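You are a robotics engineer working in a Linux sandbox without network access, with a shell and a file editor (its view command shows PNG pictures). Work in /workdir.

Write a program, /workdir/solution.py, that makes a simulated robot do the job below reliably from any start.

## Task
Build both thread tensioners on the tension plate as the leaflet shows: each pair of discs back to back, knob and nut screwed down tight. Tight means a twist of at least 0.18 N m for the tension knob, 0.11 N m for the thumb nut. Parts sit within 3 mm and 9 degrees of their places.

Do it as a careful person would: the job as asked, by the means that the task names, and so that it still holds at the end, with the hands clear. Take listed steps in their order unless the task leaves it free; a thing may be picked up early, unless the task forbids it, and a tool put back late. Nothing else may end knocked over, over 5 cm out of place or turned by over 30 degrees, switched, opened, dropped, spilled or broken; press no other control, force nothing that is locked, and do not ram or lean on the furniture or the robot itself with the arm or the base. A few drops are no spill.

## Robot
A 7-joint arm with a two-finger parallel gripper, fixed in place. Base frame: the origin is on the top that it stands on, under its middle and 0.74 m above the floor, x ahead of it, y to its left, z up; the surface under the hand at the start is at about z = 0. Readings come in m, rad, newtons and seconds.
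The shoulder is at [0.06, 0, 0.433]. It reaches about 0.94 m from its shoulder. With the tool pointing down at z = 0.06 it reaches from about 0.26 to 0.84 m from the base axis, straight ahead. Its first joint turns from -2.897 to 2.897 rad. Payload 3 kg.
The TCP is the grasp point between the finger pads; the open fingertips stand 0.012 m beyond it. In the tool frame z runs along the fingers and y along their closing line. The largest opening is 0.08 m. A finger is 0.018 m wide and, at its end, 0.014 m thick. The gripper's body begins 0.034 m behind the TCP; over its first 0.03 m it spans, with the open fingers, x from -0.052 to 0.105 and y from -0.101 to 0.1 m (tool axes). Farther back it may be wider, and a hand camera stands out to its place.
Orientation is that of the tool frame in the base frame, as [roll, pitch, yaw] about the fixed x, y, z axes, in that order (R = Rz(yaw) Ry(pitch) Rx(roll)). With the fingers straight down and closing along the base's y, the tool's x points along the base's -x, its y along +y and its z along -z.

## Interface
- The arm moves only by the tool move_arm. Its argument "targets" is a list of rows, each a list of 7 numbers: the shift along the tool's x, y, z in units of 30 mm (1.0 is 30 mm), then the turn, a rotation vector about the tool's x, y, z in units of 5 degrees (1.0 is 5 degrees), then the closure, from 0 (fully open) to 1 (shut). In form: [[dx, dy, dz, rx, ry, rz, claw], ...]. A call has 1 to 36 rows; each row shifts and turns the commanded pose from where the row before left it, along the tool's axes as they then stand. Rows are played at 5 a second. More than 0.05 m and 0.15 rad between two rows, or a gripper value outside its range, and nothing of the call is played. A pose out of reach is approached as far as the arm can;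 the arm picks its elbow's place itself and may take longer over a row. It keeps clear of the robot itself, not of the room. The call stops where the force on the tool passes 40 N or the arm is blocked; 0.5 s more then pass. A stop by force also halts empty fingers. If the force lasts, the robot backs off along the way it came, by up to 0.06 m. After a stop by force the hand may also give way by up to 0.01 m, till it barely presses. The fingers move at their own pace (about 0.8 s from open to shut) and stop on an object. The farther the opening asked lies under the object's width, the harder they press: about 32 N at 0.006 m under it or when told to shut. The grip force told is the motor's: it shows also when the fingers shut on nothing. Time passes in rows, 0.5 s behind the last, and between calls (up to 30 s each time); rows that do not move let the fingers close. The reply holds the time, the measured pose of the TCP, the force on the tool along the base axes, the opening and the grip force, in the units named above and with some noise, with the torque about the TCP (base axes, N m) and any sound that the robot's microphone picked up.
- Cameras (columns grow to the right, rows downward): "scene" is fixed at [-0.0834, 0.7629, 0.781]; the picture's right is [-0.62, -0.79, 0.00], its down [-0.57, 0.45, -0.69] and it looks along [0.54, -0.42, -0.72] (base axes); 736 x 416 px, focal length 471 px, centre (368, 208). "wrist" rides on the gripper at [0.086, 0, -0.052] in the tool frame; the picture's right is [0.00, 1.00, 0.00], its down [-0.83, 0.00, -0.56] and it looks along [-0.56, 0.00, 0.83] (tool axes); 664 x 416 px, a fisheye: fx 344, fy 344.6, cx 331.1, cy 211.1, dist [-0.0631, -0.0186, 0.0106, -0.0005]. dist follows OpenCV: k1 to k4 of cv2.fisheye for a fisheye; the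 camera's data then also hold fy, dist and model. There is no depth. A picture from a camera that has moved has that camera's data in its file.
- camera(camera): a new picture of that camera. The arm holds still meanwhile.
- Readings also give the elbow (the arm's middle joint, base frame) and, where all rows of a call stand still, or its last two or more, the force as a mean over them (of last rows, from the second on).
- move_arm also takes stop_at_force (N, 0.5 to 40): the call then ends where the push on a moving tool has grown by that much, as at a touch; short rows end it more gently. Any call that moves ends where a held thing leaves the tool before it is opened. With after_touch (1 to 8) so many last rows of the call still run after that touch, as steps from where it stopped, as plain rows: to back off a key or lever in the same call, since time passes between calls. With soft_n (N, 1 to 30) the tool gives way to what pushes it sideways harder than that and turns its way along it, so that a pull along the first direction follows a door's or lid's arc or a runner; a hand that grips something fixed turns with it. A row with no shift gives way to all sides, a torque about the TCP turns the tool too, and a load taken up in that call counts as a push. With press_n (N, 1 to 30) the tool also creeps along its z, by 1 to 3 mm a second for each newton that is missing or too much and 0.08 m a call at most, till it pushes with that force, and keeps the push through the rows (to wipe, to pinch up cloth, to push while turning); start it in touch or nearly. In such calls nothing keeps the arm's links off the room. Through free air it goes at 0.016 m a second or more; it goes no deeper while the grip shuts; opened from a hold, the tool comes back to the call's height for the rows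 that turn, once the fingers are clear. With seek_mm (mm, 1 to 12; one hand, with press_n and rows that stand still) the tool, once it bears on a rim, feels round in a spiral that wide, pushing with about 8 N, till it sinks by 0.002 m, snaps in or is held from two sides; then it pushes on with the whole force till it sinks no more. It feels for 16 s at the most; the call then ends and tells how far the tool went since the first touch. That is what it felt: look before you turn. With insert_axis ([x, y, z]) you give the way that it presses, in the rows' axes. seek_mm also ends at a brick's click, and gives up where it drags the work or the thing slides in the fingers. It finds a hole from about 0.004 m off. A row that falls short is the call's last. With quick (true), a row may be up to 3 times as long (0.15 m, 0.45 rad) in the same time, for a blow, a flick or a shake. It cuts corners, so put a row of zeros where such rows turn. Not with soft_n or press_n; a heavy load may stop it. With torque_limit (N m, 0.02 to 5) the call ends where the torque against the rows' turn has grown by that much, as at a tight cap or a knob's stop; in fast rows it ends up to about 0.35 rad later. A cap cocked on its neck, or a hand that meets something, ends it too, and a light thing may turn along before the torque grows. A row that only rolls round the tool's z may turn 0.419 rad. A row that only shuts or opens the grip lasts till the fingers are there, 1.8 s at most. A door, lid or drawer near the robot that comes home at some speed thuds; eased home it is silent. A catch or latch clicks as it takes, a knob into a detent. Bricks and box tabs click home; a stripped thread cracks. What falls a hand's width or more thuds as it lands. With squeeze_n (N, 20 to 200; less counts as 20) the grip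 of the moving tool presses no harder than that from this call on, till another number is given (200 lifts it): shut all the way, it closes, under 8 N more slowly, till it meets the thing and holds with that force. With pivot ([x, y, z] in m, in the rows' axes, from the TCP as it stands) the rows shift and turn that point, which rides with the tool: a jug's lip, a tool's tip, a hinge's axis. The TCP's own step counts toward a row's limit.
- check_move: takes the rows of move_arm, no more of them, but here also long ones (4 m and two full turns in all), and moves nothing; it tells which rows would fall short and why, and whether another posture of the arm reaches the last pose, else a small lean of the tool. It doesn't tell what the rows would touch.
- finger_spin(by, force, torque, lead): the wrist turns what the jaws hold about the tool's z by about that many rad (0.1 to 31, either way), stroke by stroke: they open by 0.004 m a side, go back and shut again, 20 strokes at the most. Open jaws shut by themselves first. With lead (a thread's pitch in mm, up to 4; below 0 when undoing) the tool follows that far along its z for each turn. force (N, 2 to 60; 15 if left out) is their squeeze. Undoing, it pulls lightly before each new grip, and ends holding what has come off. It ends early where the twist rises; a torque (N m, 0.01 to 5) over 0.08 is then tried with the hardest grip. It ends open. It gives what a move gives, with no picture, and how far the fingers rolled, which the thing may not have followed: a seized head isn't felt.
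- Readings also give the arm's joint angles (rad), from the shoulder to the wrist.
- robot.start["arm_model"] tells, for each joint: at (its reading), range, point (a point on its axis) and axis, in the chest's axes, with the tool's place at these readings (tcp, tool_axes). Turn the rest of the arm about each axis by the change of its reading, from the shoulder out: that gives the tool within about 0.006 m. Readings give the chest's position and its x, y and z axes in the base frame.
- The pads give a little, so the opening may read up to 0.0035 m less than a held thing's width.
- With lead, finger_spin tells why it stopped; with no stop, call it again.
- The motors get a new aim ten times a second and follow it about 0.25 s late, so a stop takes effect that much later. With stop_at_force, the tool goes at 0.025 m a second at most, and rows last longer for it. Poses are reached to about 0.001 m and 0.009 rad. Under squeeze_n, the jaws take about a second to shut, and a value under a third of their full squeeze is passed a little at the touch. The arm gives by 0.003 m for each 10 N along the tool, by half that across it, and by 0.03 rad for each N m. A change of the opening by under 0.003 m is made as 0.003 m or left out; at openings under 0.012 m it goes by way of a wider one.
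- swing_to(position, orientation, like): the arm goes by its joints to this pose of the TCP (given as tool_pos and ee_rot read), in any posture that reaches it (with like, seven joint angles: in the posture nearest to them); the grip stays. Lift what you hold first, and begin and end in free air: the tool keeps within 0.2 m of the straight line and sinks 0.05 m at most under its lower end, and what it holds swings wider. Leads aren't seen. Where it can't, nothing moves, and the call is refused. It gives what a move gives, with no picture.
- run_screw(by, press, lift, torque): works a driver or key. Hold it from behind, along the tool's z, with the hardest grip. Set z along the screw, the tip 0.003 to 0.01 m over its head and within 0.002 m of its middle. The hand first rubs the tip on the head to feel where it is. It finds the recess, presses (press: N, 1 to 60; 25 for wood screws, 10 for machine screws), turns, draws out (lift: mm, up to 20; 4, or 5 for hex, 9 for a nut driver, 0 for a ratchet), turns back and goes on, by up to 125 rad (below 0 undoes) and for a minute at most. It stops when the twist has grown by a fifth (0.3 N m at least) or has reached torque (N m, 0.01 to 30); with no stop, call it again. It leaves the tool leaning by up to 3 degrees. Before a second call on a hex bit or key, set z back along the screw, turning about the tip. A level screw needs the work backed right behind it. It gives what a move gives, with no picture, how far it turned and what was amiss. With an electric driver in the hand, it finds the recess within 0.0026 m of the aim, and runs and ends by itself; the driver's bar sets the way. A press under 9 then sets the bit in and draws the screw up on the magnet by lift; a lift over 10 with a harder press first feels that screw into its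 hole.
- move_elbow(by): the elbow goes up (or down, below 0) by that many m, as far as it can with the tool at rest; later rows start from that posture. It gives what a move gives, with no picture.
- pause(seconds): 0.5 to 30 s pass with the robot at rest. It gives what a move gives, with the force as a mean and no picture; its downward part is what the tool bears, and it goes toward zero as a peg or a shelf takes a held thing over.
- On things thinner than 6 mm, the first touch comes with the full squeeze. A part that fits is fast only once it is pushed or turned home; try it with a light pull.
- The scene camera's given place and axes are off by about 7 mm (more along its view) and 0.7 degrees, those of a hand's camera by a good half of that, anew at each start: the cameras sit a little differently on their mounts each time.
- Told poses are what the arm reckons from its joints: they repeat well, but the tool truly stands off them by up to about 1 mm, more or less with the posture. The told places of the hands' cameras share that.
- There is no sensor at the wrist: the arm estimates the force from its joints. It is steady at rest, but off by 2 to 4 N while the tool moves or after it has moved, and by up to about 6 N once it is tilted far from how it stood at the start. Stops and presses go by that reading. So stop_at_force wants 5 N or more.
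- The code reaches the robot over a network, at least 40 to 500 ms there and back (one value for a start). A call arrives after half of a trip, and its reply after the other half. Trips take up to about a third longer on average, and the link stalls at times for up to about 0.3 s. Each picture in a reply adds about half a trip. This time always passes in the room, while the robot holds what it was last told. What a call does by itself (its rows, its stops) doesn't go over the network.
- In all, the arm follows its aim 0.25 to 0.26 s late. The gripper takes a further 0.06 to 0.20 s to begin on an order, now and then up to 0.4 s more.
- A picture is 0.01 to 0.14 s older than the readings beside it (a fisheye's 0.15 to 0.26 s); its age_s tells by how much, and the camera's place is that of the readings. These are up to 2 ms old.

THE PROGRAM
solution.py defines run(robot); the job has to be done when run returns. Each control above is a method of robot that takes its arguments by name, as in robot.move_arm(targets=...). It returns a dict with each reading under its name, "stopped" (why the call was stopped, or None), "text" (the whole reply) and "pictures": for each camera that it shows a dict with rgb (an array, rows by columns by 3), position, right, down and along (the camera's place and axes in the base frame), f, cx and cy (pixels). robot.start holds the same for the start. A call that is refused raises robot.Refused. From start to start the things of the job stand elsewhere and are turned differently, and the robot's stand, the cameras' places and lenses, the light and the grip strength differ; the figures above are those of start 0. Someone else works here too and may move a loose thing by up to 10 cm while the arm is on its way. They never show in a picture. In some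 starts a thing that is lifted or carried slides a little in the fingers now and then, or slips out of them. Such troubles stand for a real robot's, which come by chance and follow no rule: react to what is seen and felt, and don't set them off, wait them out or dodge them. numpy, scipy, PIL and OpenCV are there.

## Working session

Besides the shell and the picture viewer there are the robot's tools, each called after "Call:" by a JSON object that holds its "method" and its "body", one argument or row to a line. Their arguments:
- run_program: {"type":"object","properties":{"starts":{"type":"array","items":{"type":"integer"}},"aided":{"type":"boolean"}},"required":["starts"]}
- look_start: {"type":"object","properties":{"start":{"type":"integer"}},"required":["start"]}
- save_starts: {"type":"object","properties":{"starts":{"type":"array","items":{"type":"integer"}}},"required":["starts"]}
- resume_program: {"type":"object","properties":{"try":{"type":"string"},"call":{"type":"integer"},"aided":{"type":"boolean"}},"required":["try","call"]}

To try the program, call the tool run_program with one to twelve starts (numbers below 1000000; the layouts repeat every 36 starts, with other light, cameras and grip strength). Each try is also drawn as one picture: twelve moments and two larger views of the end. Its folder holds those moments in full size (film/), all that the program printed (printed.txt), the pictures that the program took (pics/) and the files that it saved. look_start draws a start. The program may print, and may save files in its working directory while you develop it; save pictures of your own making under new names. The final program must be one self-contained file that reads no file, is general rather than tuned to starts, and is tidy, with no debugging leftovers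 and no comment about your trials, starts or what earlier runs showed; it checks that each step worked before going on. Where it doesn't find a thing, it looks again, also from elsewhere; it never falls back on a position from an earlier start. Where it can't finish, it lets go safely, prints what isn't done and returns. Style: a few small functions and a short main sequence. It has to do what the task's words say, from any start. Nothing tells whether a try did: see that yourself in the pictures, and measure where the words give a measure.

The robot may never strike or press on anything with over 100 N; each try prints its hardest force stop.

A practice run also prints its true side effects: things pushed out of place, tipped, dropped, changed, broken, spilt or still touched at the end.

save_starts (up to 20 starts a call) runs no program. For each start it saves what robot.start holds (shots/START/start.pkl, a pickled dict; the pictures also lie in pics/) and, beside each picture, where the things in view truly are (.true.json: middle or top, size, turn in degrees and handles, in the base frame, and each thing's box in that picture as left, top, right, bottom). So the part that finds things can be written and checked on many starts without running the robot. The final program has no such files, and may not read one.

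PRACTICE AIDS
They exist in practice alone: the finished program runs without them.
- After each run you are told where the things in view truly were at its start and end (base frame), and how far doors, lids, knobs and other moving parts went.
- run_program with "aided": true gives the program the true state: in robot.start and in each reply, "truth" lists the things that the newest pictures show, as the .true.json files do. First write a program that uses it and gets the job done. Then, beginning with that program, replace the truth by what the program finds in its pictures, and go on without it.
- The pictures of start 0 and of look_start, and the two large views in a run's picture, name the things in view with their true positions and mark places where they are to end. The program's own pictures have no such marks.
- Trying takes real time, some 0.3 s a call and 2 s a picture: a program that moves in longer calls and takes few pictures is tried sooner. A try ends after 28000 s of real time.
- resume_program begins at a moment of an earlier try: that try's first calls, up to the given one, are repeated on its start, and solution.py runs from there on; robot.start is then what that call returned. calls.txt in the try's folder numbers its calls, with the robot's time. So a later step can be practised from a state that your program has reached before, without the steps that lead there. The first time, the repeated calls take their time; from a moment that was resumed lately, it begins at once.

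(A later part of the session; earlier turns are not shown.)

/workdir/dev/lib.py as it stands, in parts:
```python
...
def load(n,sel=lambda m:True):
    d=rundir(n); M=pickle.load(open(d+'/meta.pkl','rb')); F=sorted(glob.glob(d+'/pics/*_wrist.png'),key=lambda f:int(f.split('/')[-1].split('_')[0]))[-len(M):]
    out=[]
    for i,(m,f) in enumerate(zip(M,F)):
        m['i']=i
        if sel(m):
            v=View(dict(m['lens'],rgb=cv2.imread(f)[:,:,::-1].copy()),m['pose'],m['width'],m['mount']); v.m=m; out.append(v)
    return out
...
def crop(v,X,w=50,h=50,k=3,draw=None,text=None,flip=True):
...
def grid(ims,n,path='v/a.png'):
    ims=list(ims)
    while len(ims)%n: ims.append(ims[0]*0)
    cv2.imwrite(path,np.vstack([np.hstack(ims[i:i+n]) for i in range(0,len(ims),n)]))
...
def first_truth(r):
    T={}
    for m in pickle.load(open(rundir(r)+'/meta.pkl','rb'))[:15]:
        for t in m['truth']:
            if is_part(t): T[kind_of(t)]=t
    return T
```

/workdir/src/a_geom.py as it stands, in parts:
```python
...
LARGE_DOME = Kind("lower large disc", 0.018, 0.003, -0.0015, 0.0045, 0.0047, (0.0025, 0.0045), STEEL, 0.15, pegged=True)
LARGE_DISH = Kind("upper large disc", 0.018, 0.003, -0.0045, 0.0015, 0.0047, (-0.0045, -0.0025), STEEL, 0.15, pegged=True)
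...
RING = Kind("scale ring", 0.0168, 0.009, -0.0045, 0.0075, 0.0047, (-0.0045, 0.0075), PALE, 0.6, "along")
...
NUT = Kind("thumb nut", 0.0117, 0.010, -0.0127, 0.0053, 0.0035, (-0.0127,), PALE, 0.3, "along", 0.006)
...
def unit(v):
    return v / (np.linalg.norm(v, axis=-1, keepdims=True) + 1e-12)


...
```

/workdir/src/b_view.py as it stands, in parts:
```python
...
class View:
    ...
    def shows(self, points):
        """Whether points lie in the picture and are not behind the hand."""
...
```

Call:
{"method": "run_program", "body": {
  "starts": [212,213,214,215,216,217,218,219]
}}

```text
start 212: the program ran to its end; ended at 1032 s after 545 calls; force stops 0; side effects: none; picture: runs/035_start212/film.png
truly, at the start (base frame, m): felt washer middle [0.276, -0.036, 0.021], turned -125.0 degrees; large tension disc middle [0.356, 0.076, 0.017], turned -125.0 degrees; large tension disc middle [0.609, 0.232, 0.021], turned -133.0 degrees; pressure collar middle [0.259, 0.06, 0.023], turned -125.0 degrees; large coil spring middle [0.72, 0.324, 0.016], turned -2.0 degrees; scale ring middle [0.212, -0.049, 0.01], turned 116.0 degrees; small tension disc middle [0.708, 0.235, 0.017], turned -133.0 degrees; small tension disc middle [0.298, 0.117, 0.021], turned -125.0 degrees; small coil spring middle [0.499, 0.262, 0.012], turned -157.0 degrees; tension knob middle [0.351, -0.107, 0.011], turned 148.0 degrees; thumb nut middle [0.422, 0.296, 0.009], turned 173.0 degrees; leaflet middle [0.704, -0.105, 0.133], turned -151.0 degrees; peg board middle [0.287, 0.04, 0.012], turned -125.0 degrees; peg board middle [0.682, 0.259, 0.012], turned -133.0 degrees
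truly, at the end (base frame, m): large tension disc middle [0.478, 0.075, 0.044], turned -139.0 degrees; large tension disc middle [0.477, 0.074, 0.05], turned -148.0 degrees; pressure collar middle [0.477, 0.074, 0.054], turned -140.0 degrees; scale ring middle [0.477, 0.074, 0.08], turned 74.0 degrees; small tension disc middle [0.534, 0.13, 0.039], turned -88.0 degrees; small tension disc middle [0.534, 0.131, 0.045], turned -170.0 degrees; small coil spring middle [0.534, 0.131, 0.056], turned 143.0 degrees; tension knob middle [0.477, 0.074, 0.097], turned 125.0 degrees; thumb nut middle [0.534, 0.131, 0.077], turned 6.0 degrees; peg board middle [0.682, 0.259, 0.012], turned -133.0 degrees; leaflet middle [0.704, -0.105, 0.133], turned -151.0 degrees; peg board middle [0.287, 0.04, 0.012], turned -125.0 degrees
Setback with the scale ring: the scale ring is no longer where it was
Both tensioners are built and tight.

start 213: the program ran to its end; ended at 874 s after 468 calls; force stops 0; side effects: none; picture: runs/035_start213/film.png
truly, at the start (base frame, m): felt washer middle [-0.003, 0.393, 0.021], turned -176.0 degrees; large tension disc middle [0.134, 0.403, 0.017], turned -176.0 degrees; large tension disc middle [0.533, 0.409, 0.021], turned 160.0 degrees; pressure collar middle [0.061, 0.468, 0.023], turned -176.0 degrees; large coil spring middle [0.413, 0.397, 0.008], turned -119.0 degrees; scale ring middle [0.173, 0.422, 0.011], turned -133.0 degrees; small tension disc middle [0.575, 0.32, 0.017], turned 160.0 degrees; small tension disc middle [0.129, 0.472, 0.021], turned -176.0 degrees; small coil spring middle [0.514, 0.324, 0.02], turned 113.0 degrees; tension knob middle [0.159, 0.236, 0.011], turned 168.0 degrees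; thumb nut middle [0.455, 0.212, 0.009], turned -128.0 degrees; leaflet middle [0.438, 0.056, 0.133], turned 175.0 degrees
truly, at the end (base frame, m): large tension disc middle [0.29, 0.315, 0.044], turned 169.0 degrees; large tension disc middle [0.291, 0.315, 0.05], turned -170.0 degrees; pressure collar middle [0.291, 0.315, 0.054], turned 124.0 degrees; scale ring middle [0.29, 0.315, 0.08], turned 116.0 degrees; small tension disc middle [0.371, 0.315, 0.039], turned 175.0 degrees; small tension disc middle [0.37, 0.315, 0.045], turned 169.0 degrees; small coil spring middle [0.371, 0.315, 0.056], turned 144.0 degrees; tension knob middle [0.29, 0.315, 0.097], turned 118.0 degrees; thumb nut middle [0.37, 0.315, 0.077], turned -61.0 degrees; leaflet middle [0.438, 0.056, 0.133], turned 175.0 degrees; peg board middle [0.586, 0.353, 0.012], turned 160.0 degrees; peg board middle [0.063, 0.433, 0.012], turned -176.0 degrees
Both tensioners are built and tight.

start 214: the program ran to its end; ended at 902 s after 439 calls; force stops 0; side effects: none; picture: runs/035_start214/film.png
truly, at the start (base frame, m): felt washer middle [0.305, -0.006, 0.021], turned -135.0 degrees; large tension disc middle [0.402, 0.091, 0.017], turned -135.0 degrees; large tension disc middle [0.609, 0.407, 0.021], turned -138.0 degrees; pressure collar middle [0.304, 0.092, 0.023], turned -135.0 degrees; large coil spring middle [0.609, 0.319, 0.008], turned 60.0 degrees; scale ring middle [0.335, 0.202, 0.006], turned 80.0 degrees; small tension disc middle [0.707, 0.4, 0.017], turned -138.0 degrees; small tension disc middle [0.353, 0.141, 0.021], turned -135.0 degrees; small coil spring middle [0.599, 0.511, 0.012], turned 91.0 degrees; tension knob middle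 [0.204, 0.242, 0.011], turned 82.0 degrees; thumb nut middle [0.445, 0.4, 0.009], turned 14.0 degrees
truly, at the end (base frame, m): large tension disc middle [0.477, 0.216, 0.044], turned -120.0 degrees; large tension disc middle [0.477, 0.216, 0.05], turned -153.0 degrees; scale ring middle [0.477, 0.215, 0.08], turned 67.0 degrees; small tension disc middle [0.533, 0.272, 0.039], turned -94.0 degrees; small tension disc middle [0.534, 0.272, 0.045], turned -90.0 degrees; small coil spring middle [0.534, 0.273, 0.056], turned 46.0 degrees; tension knob middle [0.477, 0.216, 0.097], turned 44.0 degrees; thumb nut middle [0.534, 0.272, 0.077], turned 21.0 degrees; leaflet middle [0.647, 0.011, 0.133], turned -155.0 degrees; peg board middle [0.684, 0.427, 0.012], turned -138.0 degrees; peg board middle [0.329, 0.067, 0.012], turned -135.0 degrees
Both tensioners are built and tight.

start 215: the program ran to its end; ended at 944 s after 458 calls; force stops 0; side effects: none; picture: runs/035_start215/film.png
truly, at the start (base frame, m): felt washer middle [0.255, -0.163, 0.021], turned -125.0 degrees; large tension disc middle [0.333, -0.049, 0.017], turned -125.0 degrees; large tension disc middle [0.568, 0.215, 0.021], turned -131.0 degrees; pressure collar middle [0.236, -0.066, 0.023], turned -125.0 degrees; large coil spring middle [0.633, 0.263, 0.015], turned -98.0 degrees; scale ring middle [0.284, 0.103, 0.006], turned -107.0 degrees; small tension disc middle [0.666, 0.222, 0.017], turned -131.0 degrees; small tension disc middle [0.276, -0.01, 0.021], turned -125.0 degrees; small coil spring middle [0.55, 0.358, 0.012], turned -28.0 degrees; tension knob middle [0.483, 0.046, 0.011], turned 128.0 degrees; thumb nut middle [0.398, 0.219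, 0.009], turned -119.0 degrees; leaflet middle [0.675, -0.064, 0.133], turned -151.0 degrees; peg board middle [0.265, -0.086, 0.012], turned -125.0 degrees; peg board middle [0.639, 0.245, 0.012], turned -131.0 degrees
truly, at the end (base frame, m): large tension disc middle [0.406, 0.074, 0.05], turned -161.0 degrees; scale ring middle [0.406, 0.074, 0.08], turned -105.0 degrees; small tension disc middle [0.463, 0.131, 0.039], turned -86.0 degrees; small tension disc middle [0.463, 0.13, 0.045], turned -139.0 degrees; small coil spring middle [0.464, 0.131, 0.056], turned -74.0 degrees; tension knob middle [0.407, 0.074, 0.097], turned 122.0 degrees; thumb nut middle [0.463, 0.131, 0.077], turned -114.0 degrees; peg board middle [0.639, 0.245, 0.012], turned -131.0 degrees; leaflet middle [0.675, -0.064, 0.133], turned -151.0 degrees; peg board middle [0.265, -0.086, 0.012], turned -125.0 degrees
Both tensioners are built and tight.

start 216: the program ran to its end; ended at 1101 s after 653 calls; force stops 0; side effects: none; picture: runs/035_start216/film.png
truly, at the start (base frame, m): felt washer middle [0.143, 0.426, 0.021], turned 160.0 degrees; large tension disc middle [0.273, 0.379, 0.017], turned 160.0 degrees; large tension disc middle [0.59, 0.338, 0.021], turned -175.0 degrees; pressure collar middle [0.232, 0.468, 0.023], turned 160.0 degrees; large coil spring middle [0.791, 0.265, 0.008], turned -12.0 degrees; scale ring middle [0.303, 0.261, 0.006], turned 80.0 degrees; small tension disc middle [0.665, 0.275, 0.017], turned -175.0 degrees; small tension disc middle [0.297, 0.445, 0.021], turned 160.0 degrees; small coil spring middle [0.578, 0.19, 0.012], turned 144.0 degrees; tension knob middle [0.191, 0.544, 0.015], turned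 -159.0 degrees; thumb nut middle [0.772, 0.439, 0.009], turned -47.0 degrees; peg board middle [0.22, 0.435, 0.012], turned 160.0 degrees
truly, at the end (base frame, m): large tension disc middle [0.39, 0.316, 0.044], turned 147.0 degrees; large tension disc middle [0.39, 0.315, 0.05], turned -144.0 degrees; pressure collar middle [0.39, 0.315, 0.054], turned 146.0 degrees; scale ring middle [0.39, 0.315, 0.08], turned 79.0 degrees; small tension disc middle [0.47, 0.315, 0.039], turned -129.0 degrees; small tension disc middle [0.471, 0.314, 0.045], turned 161.0 degrees; small coil spring middle [0.469, 0.314, 0.056], turned 130.0 degrees; tension knob middle [0.502, 0.485, 0.011], turned -34.0 degrees; thumb nut middle [0.47, 0.315, 0.077], turned -12.0 degrees; peg board middle [0.662, 0.31, 0.012], turned -175.0 degrees; leaflet middle [0.452, 0.046, 0.133], turned 174.0 degrees; peg board middle [0.22, 0.435, 0.012], turned 160.0 degrees
Setback with the tension knob: the held thing left the tool; the commanded pose is now the measured one
Setback with the tension knob: the tension knob is no longer where it was
Setback with the tension knob: there is no way to take the tension knob
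Setback with the tension knob: there is no way to take the tension knob
Setback with the tension knob: there is no way to take the tension knob
Setback with the tension knob: there is no way to take the tension knob
Setback with the tension knob: there is no way to take the tension knob
Setback with the tension knob: there is no way to take the tension knob
Not done: tension knob.

start 217: the program ran to its end; ended at 1041 s after 561 calls; force stops 0; side effects: none; picture: runs/035_start217/film.png
truly, at the start (base frame, m): felt washer middle [0.07, -0.301, 0.021], turned -144.0 degrees; large tension disc middle [0.183, -0.22, 0.017], turned -144.0 degrees; large tension disc middle [0.525, -0.296, 0.021], turned 179.0 degrees; pressure collar middle [0.086, -0.204, 0.023], turned -144.0 degrees; large coil spring middle [0.507, -0.18, 0.008], turned -4.0 degrees; scale ring middle [0.125, -0.384, 0.006], turned 110.0 degrees; small tension disc middle [0.593, -0.366, 0.017], turned 179.0 degrees; small tension disc middle [0.142, -0.164, 0.021], turned -144.0 degrees; small coil spring middle [0.431, -0.235, 0.012], turned -92.0 degrees; tension knob middle [0.076, -0.497, 0.011], turned -28.0 degrees; thumb nut middle [0.709, -0.319, 0.012], turned -112.0 degrees; leaflet middle [0.427, -0.57, 0.133], turned -171.0 degrees; peg board middle [0.106, -0.232, 0.012], turned -144.0 degrees
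truly, at the end (base frame, m): large tension disc middle [0.291, -0.285, 0.044], turned -145.0 degrees; large tension disc middle [0.29, -0.285, 0.05], turned 165.0 degrees; pressure collar middle [0.29, -0.285, 0.054], turned -100.0 degrees; scale ring middle [0.29, -0.285, 0.08], turned -175.0 degrees; small tension disc middle [0.369, -0.285, 0.039], turned 74.0 degrees; small tension disc middle [0.37, -0.285, 0.045], turned -87.0 degrees; small coil spring middle [0.37, -0.286, 0.056], turned -78.0 degrees; tension knob middle [0.29, -0.285, 0.097], turned -3.0 degrees; thumb nut middle [0.37, -0.285, 0.077], turned -83.0 degrees; peg board middle [0.593, -0.331, 0.012], turned 179.0 degrees; leaflet middle [0.427, -0.57, 0.133], turned -171.0 degrees; peg board middle [0.106, -0.232, 0.012], turned -144.0 degrees
Setback with the large spring: the large spring did not come up
Both tensioners are built and tight.

start 218: the program ran to its end; ended at 1096 s after 520 calls; force stops 0; side effects: none; picture: runs/035_start218/film.png
truly, at the start (base frame, m): felt washer middle [0.372, -0.058, 0.021], turned -138.0 degrees; large tension disc middle [0.475, 0.034, 0.017], turned -138.0 degrees; large tension disc middle [0.693, 0.302, 0.021], turned -145.0 degrees; pressure collar middle [0.377, 0.04, 0.023], turned -138.0 degrees; large coil spring middle [0.697, 0.515, 0.008], turned -108.0 degrees; scale ring middle [0.446, -0.055, 0.006], turned -98.0 degrees; small tension disc middle [0.789, 0.285, 0.017], turned -145.0 degrees; small tension disc middle [0.428, 0.086, 0.021], turned -138.0 degrees; small coil spring middle [0.544, 0.402, 0.012], turned 140.0 degrees; tension knob middle [0.315, 0.129, 0.011], turned -39.0 degrees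; thumb nut middle [0.433, 0.362, 0.009], turned 58.0 degrees
truly, at the end (base frame, m): large tension disc middle [0.513, 0.181, 0.044], turned -109.0 degrees; large tension disc middle [0.512, 0.18, 0.05], turned -100.0 degrees; scale ring middle [0.513, 0.181, 0.08], turned -38.0 degrees; small tension disc middle [0.569, 0.237, 0.039], turned -45.0 degrees; small tension disc middle [0.57, 0.237, 0.045], turned -168.0 degrees; small coil spring middle [0.57, 0.237, 0.056], turned 95.0 degrees; tension knob middle [0.513, 0.18, 0.097], turned -46.0 degrees; thumb nut middle [0.569, 0.237, 0.077], turned 81.0 degrees; peg board middle [0.769, 0.314, 0.012], turned -145.0 degrees; leaflet middle [0.649, -0.075, 0.133], turned -129.0 degrees; peg board middle [0.4, 0.014, 0.012], turned -138.0 degrees
Setback with the lower small disc: the held thing left the tool; the commanded pose is now the measured one
Both tensioners are built and tight.

start 219: the program ran to its end; ended at 924 s after 448 calls; force stops 0; side effects: none; picture: runs/035_start219/film.png
truly, at the start (base frame, m): felt washer middle [0.332, -0.166, 0.021], turned -133.0 degrees; large tension disc middle [0.425, -0.064, 0.017], turned -133.0 degrees; large tension disc middle [0.599, 0.282, 0.021], turned -101.0 degrees; pressure collar middle [0.327, -0.067, 0.023], turned -133.0 degrees; large coil spring middle [0.469, 0.248, 0.008], turned 114.0 degrees; scale ring middle [0.231, -0.206, 0.006], turned 77.0 degrees; small tension disc middle [0.681, 0.336, 0.017], turned -101.0 degrees; small tension disc middle [0.374, -0.017, 0.021], turned -133.0 degrees; small coil spring middle [0.692, 0.172, 0.012], turned 146.0 degrees; tension knob middle [0.341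, 0.159, 0.011], turned -146.0 degrees; thumb nut middle [0.788, 0.256, 0.009], turned -1.0 degrees; peg board middle [0.647, 0.343, 0.012], turned -101.0 degrees
truly, at the end (base frame, m): large tension disc middle [0.477, 0.075, 0.044], turned -133.0 degrees; large tension disc middle [0.477, 0.074, 0.05], turned -86.0 degrees; pressure collar middle [0.477, 0.075, 0.054], turned -102.0 degrees; scale ring middle [0.477, 0.075, 0.08], turned 138.0 degrees; small tension disc middle [0.534, 0.131, 0.039], turned -146.0 degrees; small tension disc middle [0.534, 0.13, 0.045], turned -118.0 degrees; small coil spring middle [0.533, 0.132, 0.056], turned 145.0 degrees; tension knob middle [0.477, 0.074, 0.097], turned 176.0 degrees; thumb nut middle [0.534, 0.131, 0.077], turned 110.0 degrees; peg board middle [0.647, 0.343, 0.012], turned -101.0 degrees; leaflet middle [0.685, -0.141, 0.133], turned -135.0 degrees; peg board middle [0.353, -0.091, 0.012], turned -133.0 degrees
Both tensioners are built and tight.
```

```bash
cd /workdir; sort -n /tmp/mem.txt | tail -1; sort -n -k2 /tmp/mem.txt | tail -1; ls runs/035_start216/pics | grep png | wc -l; python3 - <<'EOF'
import glob,cv2,numpy as np
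F=sorted(glob.glob('runs/035_start216/pics/*_wrist.png'),key=lambda f:int(f.split('/')[-1].split('_')[0]))
print([f.split('/')[-1].split('_')[0] for f in F])
S=F[-45:-29]
ims=[cv2.putText(cv2.resize(cv2.imread(f),None,fx=.6,fy=.6,interpolation=cv2.INTER_AREA),f.split('/')[-1][:3],(3,14),0,.5,(0,255,255),1) for f in S]
cv2.imwrite('v/a.png',np.vstack([np.hstack(ims[i:i+4]) for i in range(0,16,4)]))
EOF
```

```text
308 1608
305 1619
135
['000', '005', '009', '013', '016', '020', '023', '027', '031', '034', '038', '042', '045', '049', '053', '056', '060', '064', '068', '072', '076', '079', '083', '087', '090', '094', '098', '101', '105', '108', '112', '115', '119', '122', '126', '129', '134', '138', '142', '145', '150', '153', '160', '180', '183', '187', '190', '197', '217', '220', '223', '229', '253', '259', '280', '285', '311', '316', '337', '342', '362', '369', '391', '396', '412', '415', '418', '421', '424', '427', '431', '434', '437', '440', '444', '447', '451', '454', '457', '461', '465', '470', '473', '476', '479', '482', '486', '491', '496', '501', '504', '507', '510', '514', '517', '520', '523', '526', '529', '532', '535', '539', '542', '545', '548', '551', '554', '557', '560', '564', '567', '570', '573', '576', '579', '582', '585', '588', '592', '595', '598', '601', '604', '607', '610', '615', '636', '641', '661', '666', '683', '688', '707']
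```

View /workdir/v/a.png

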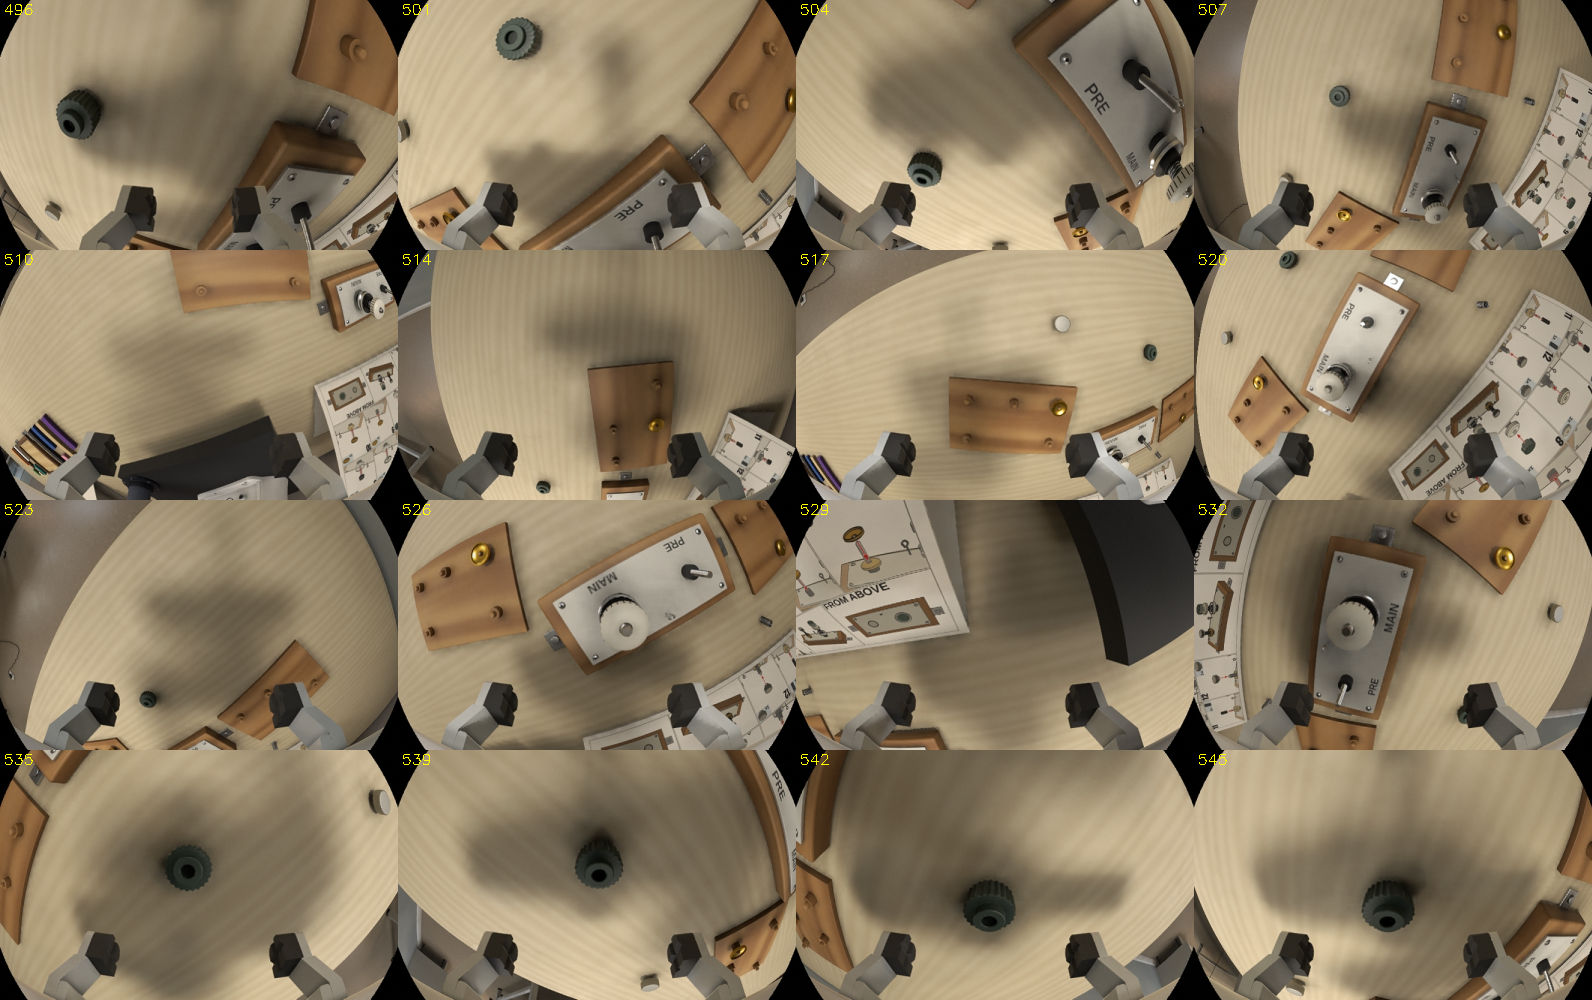

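```bash
cd /workdir; for d in runs/0[1-3]*; do if grep -q -E "left the tool|not between|DROP" $d/printed.txt 2>/dev/null; then echo "$(basename $d): $(grep -c DROP $d/printed.txt) $(grep -E 'left the tool|not between' $d/printed.txt | cut -c1-45 | tr '\n' '|') $(grep -E 'Not done|Both' $d/printed.txt | cut -c1-50)"; fi; done; ls -d runs/0[23]* | wc -l; cat dev/inject.py; cat dev/t21.py | head -30; cat dev/sum.py
```

```text
016_start10: 0  451    657 TROUBLE the scale ring is not bet| Not done: small spring
017_start0: 0  142    224 TROUBLE stopped in row 5: the hel| Not done: tension knob
024_start6: 0 the held thing left the tool; the commanded p| 
025_start59: 0 Setback with the felt washer: the felt washer| 
026_start53: 1  Both tensioners are built and tight.
026_start63: 1  Both tensioners are built and tight.
026_start64: 1 Setback with the tension knob: the held thing| Both tensioners are built and tight.
026_start66: 1 Setback with the upper large disc: the held t| Both tensioners are built and tight.
026_start67: 1 Setback with the felt washer: the held thing | Not done: scale ring, tension knob, thumb nut.
026_start68: 1  Both tensioners are built and tight.
026_start70: 1  Both tensioners are built and tight.
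026_start71: 1  Both tensioners are built and tight.
028_start67: 1  
032_start75: 0 Setback with the scale ring: the held thing l| Both tensioners are built and tight.
033_start202: 0 Setback with the large spring: the held thing| Both tensioners are built and tight.
035_start216: 0 Setback with the tension knob: the held thing| Not done: tension knob.
035_start218: 0 Setback with the lower small disc: the held t| Both tensioners are built and tight.
70
"""usage: inject.py RUN:START CALL 'python code using arm'  -> solution.py that begins with that run's knowledge"""
from lib import *
import subprocess
code=sys.argv[3]
S={}
for r,n in zip(sys.argv[1].split(','),sys.argv[2].split(',')):
    M=pickle.load(open(rundir(r)+'/meta.pkl','rb')); m=[m for m in M if m['n']<=int(n)][-1]
    key=round(float(pickle.load(open(f"shots/{r.split(':')[1]}/start.pkl",'rb'))['pictures']['scene']['position'][0]),4)
    S[key]={k:m[k] for k in ('room','mount','white','loose','mounted')}
np.set_printoptions(precision=7,floatmode='maxprec',legacy='1.25')
open('/tmp/inj.py','w').write(f'''
from numpy import array, float32
_S={S!r}
def _run(robot):
    which=0 if len(_S)<2 else list(_S).index(round(float(robot.start['pictures']['scene']['position'][0]),4)); m=list(_S.values())[which]
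    arm=Arm(robot); room=arm.room; room.__dict__.update(m['room']); arm.mount,arm.white=m['mount'],m['white']; KN={{k.name:k for k in KINDS}}
    room.loose={{KN[p[0]]:Part(KN[p[0]],*p[1:]) for p in m['loose']}}
    for n in m['mounted']:
        k=KN[n]; post=MAIN if k in MAIN.stack else PRE; room.mounted[k]=Part(k,np.r_[room.tip(post)[:2],seat(post,k)],UP,1)
    arm.shift(max(0.3 - arm.pose[2], 0) * UP)
    def again(k): room.last_seen[k]=room.loose.pop(k).centre
'''+''.join('    '+l+'\n' for l in code.split('\n')))
subprocess.run(['./build.sh','dev/hook.py','/tmp/inj.py'])
from lib import *
def arm_at(r,n):
    M=pickle.load(open(rundir(r)+'/meta.pkl','rb')); m=[m for m in M if m['n']<=n][-1]
    arm=Arm(FakeRobot); arm.room=room_of(m); arm.state=dict(arm.state,width=m['width']); arm.state['joint angles']=m['q']; return arm,m
if __name__=='__main__':
    arm,m=arm_at('16:9',1857); q=np.array([[.27,.47,-.01,2.59,.01,.03,-1.36]]); r=arm.room
    (wp,wa),(p,a)=link_frames(q); print(p,to_local(r.leaflet,p),to_local(r.plate,p),arm.gaps(q),m['width'])
    B=hand_balls(m['width']); P=p[0]+B[:,:3]@a[0].T
    for f in (r.from_tall,r.from_things): d=f(P)-B[:,3]; print(d.min(),B[d.argmin()])
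    B=FOREARM_BALLS; P=wp[0]+B[:,:3]@wa[0].T; print(r.from_tall(P)-B[:,3],to_local(r.leaflet,P))
    print([t for t in m['truth'] if t['name']=='leaflet'],to_world(r.leaflet,[0,.0965,0]),np.degrees(r.leaflet[2]))
    for run,n,k in (('16:3',891,NUT),('16:9',733,RING),('16:10',999,SMALL_SPRING)):
        arm,m=arm_at(run,n); print(run,[p for p in m['loose'] if p[0]==k.name])
import sys,glob,re,numpy as np
for f in sorted(glob.glob(f'/workdir/runs/{int(sys.argv[1]):03d}_start*/log.txt')):
    L=open(f).read().split('\n'); print('==',f.split('/')[-2],'overviews',[l.split()[1] for l in L if l.endswith('overview')],'refused',sum('refused' in l for l in L),'inspects',sum(' inspect ' in l for l in L))
    for l in L:
        l=re.sub(' +',' ',l)
        a=re.search(r'true in hand.*\[(.*)\]',l)
        if a and abs(np.array(a[1].split(),float)).max()>1.6: print(l)
        a=re.search(r'inspect.* (-?0\.\d+) tilt.*\[(.*?)\], \d+\)',l)
        if a and float(a[1])>.31 and (float(a[1])<.44 or abs(np.array(eval(a[2]))).max()>2): print(l[:150])
        if 'stopped' in l and 'rose to' not in l or ' touch take' in l or 'trouble' in l or 'touch back' in l: print(l[:130])
```

```bash
cd /workdir; python3 - <<'EOF'
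import glob,cv2,numpy as np
def pics(r): return sorted(glob.glob(f'runs/{r}/pics/*_wrist.png'),key=lambda f:int(f.split('/')[-1].split('_')[0]))
F=pics('035_start218'); S=F[-12:-6]+pics('035_start216')[63:65]
ims=[cv2.putText(cv2.resize(cv2.imread(f),None,fx=.6,fy=.6,interpolation=cv2.INTER_AREA),f.split('/')[-1][:3],(3,14),0,.5,(0,255,255),1) for f in S]
cv2.imwrite('v/a.png',np.vstack([np.hstack(ims[i:i+4]) for i in range(0,8,4)]))
EOF
```

```text
(no output)
```

View /workdir/v/a.png

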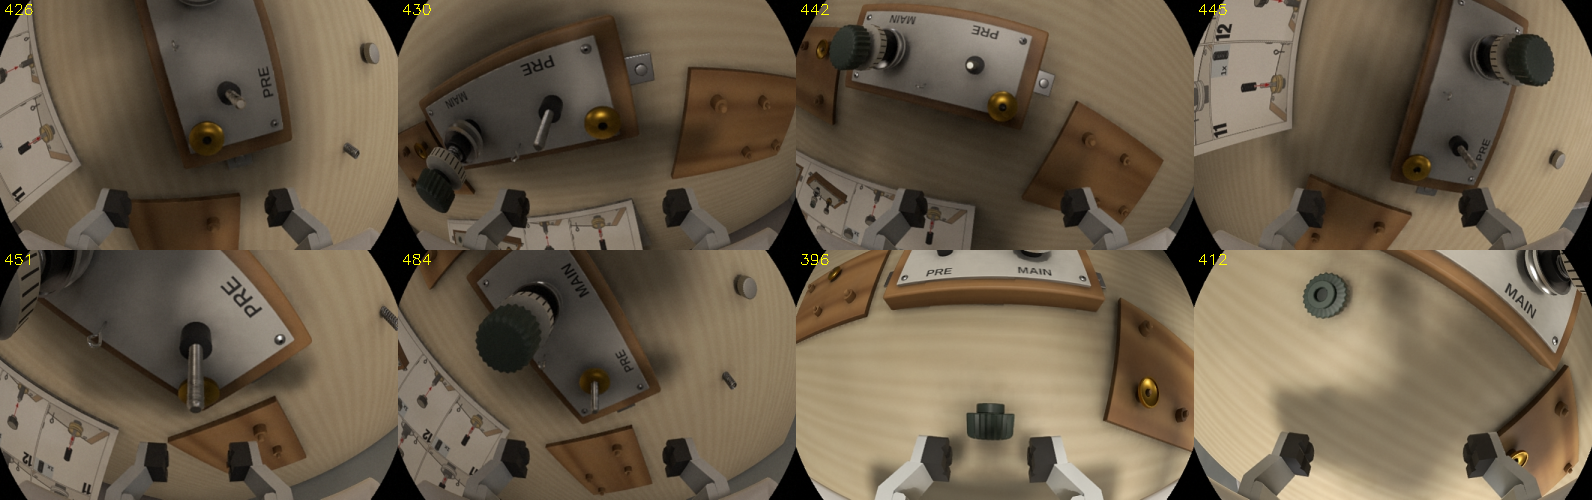

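```bash
cd /workdir; grep -H "tilt 180" runs/02[4-9]*/log.txt runs/03*/log.txt | awk '{$1=$1};1' | grep -E " 0\.(3[1-9]|[4-9])[0-9]* tilt" | cut -c1-190; echo; grep -h DROP runs/026*/log.txt; grep -h NUDGE runs/0*/log.txt | head -12;  cat dev/t32.py | head -20; cat > dev/t41.py <<'EOF'
exec(open('/workdir/dev/lib.py').read())
V=load('32:76'); T=first_truth('32:76'); ims=[]
for k in (RING,LARGE_DOME,LARGE_DISH,NUT):
    c=np.array(T[k]['centre']); vs=[v for v in V[:60] if v.shows(c) and np.linalg.norm(v.place-c)<.16]
    vs.sort(key=lambda v:unit(v.place-c)[2]); ims+=[crop(v,c,60,60,3,text=k.name) for v in vs[:2]]
grid(ims,4)
EOF
export OMP_NUM_THREADS=1; timeout 200 python3 dev/t41.py
```

```text
 285    468 DROP scale ring [ 0.32 -0.24  0.05]
 228    383 DROP felt washer [ 0.26 -0.12  0.06]
 333    549 DROP tension knob [0.49 0.31 0.12]
 222    398 DROP upper large disc [ 0.44 -0.29  0.13]
 176    325 DROP felt washer [0.49 0.32 0.13]
 235    348 DROP pressure collar [0.26 0.06 0.07]
 378    744 DROP upper small disc [0.35 0.14 0.06]
 477    770 DROP lower small disc [0.67 0.22 0.06]
   5      7 NUDGE [441.2  380.9   24.1    1.31   0.     0.  ] [1.5, 0.4, -1.6] None
   5      7 NUDGE [441.6  381.2   24.1    1.31   0.     0.  ] [1.9, 0.7, 0.1] None
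   6      9 NUDGE [441.8  381.4   24.1    1.31   0.     0.  ] [1.3, -0.6, -0.5] stopped in row 5: the force on the tool changed by as much as was asked; the commanded pose now lies on the row's line, as far along as the tool got
   7     10 NUDGE [441.9  381.5   24.1    1.31   0.     0.  ] [0.9, -1.0, 1.4] None
   8     14 NUDGE [472.5  412.7   24.3    1.31   0.     0.  ] [-0.9, -0.1, 2.7] None
  22     40 NUDGE [742.   215.5   24.2    1.83   0.6   -0.  ] [2.3, -1.3, 0.8] None
  23     42 NUDGE [743.   215.8   18.3    1.83   0.6   -0.  ] [2.0, -0.1, 0.7] None
  24     43 NUDGE [742.7  215.6   16.9    1.83   0.6   -0.  ] [2.8, -0.3, 1.1] None
  25     48 NUDGE [755.8  149.1   20.9    1.83   0.6   -0.  ] [0.8, 2.7, 9.0] None
   5     20 NUDGE [441.4  381.    24.1    1.31   0.     0.  ] [1.6, -0.7, 1.2] None
   6     22 NUDGE [441.6  381.2   24.1    1.31   0.     0.  ] [2.6, 0.0, -0.5] stopped in row 6: the force on the tool changed by as much as was asked; the commanded pose now lies on the row's line, as far along as the tool got
   7     26 NUDGE [472.8  412.8   24.2    1.31   0.01  -0.  ] [-1.6, -1.8, 3.9] None
from t21 import *
def show(arm,k,post):
    part=arm.room.loose.pop(k); t=time.time()
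    try: W,end,goal=plan(arm,part,post)
    except Trouble as e: print(e,time.time()-t); return
    print(k.name,part.centre,part.axis,getattr(goal,'__name__','mount'),round(time.time()-t,1))
    for w in W[:5]:
        h=in_hand(w.pose,end); print('  ',np.degrees(w.pose[3:]).round(),h.centre*1e3,h.axis.round(2),arm.room.clearance(w.pose[None,:3],axes_of(w.pose)[None],hand_balls(grip_width(h)+LEEWAY))*1e3,w.joints.round(2))
if __name__=='__main__':
    arm,m=arm_at('18:13',249); show(arm,LARGE_SPRING,MAIN)
    arm,m=arm_at('18:19',397); show(arm,SMALL_SPRING,PRE)
    arm,m=arm_at('18:18',556); show(arm,SMALL_DISH,PRE)
```

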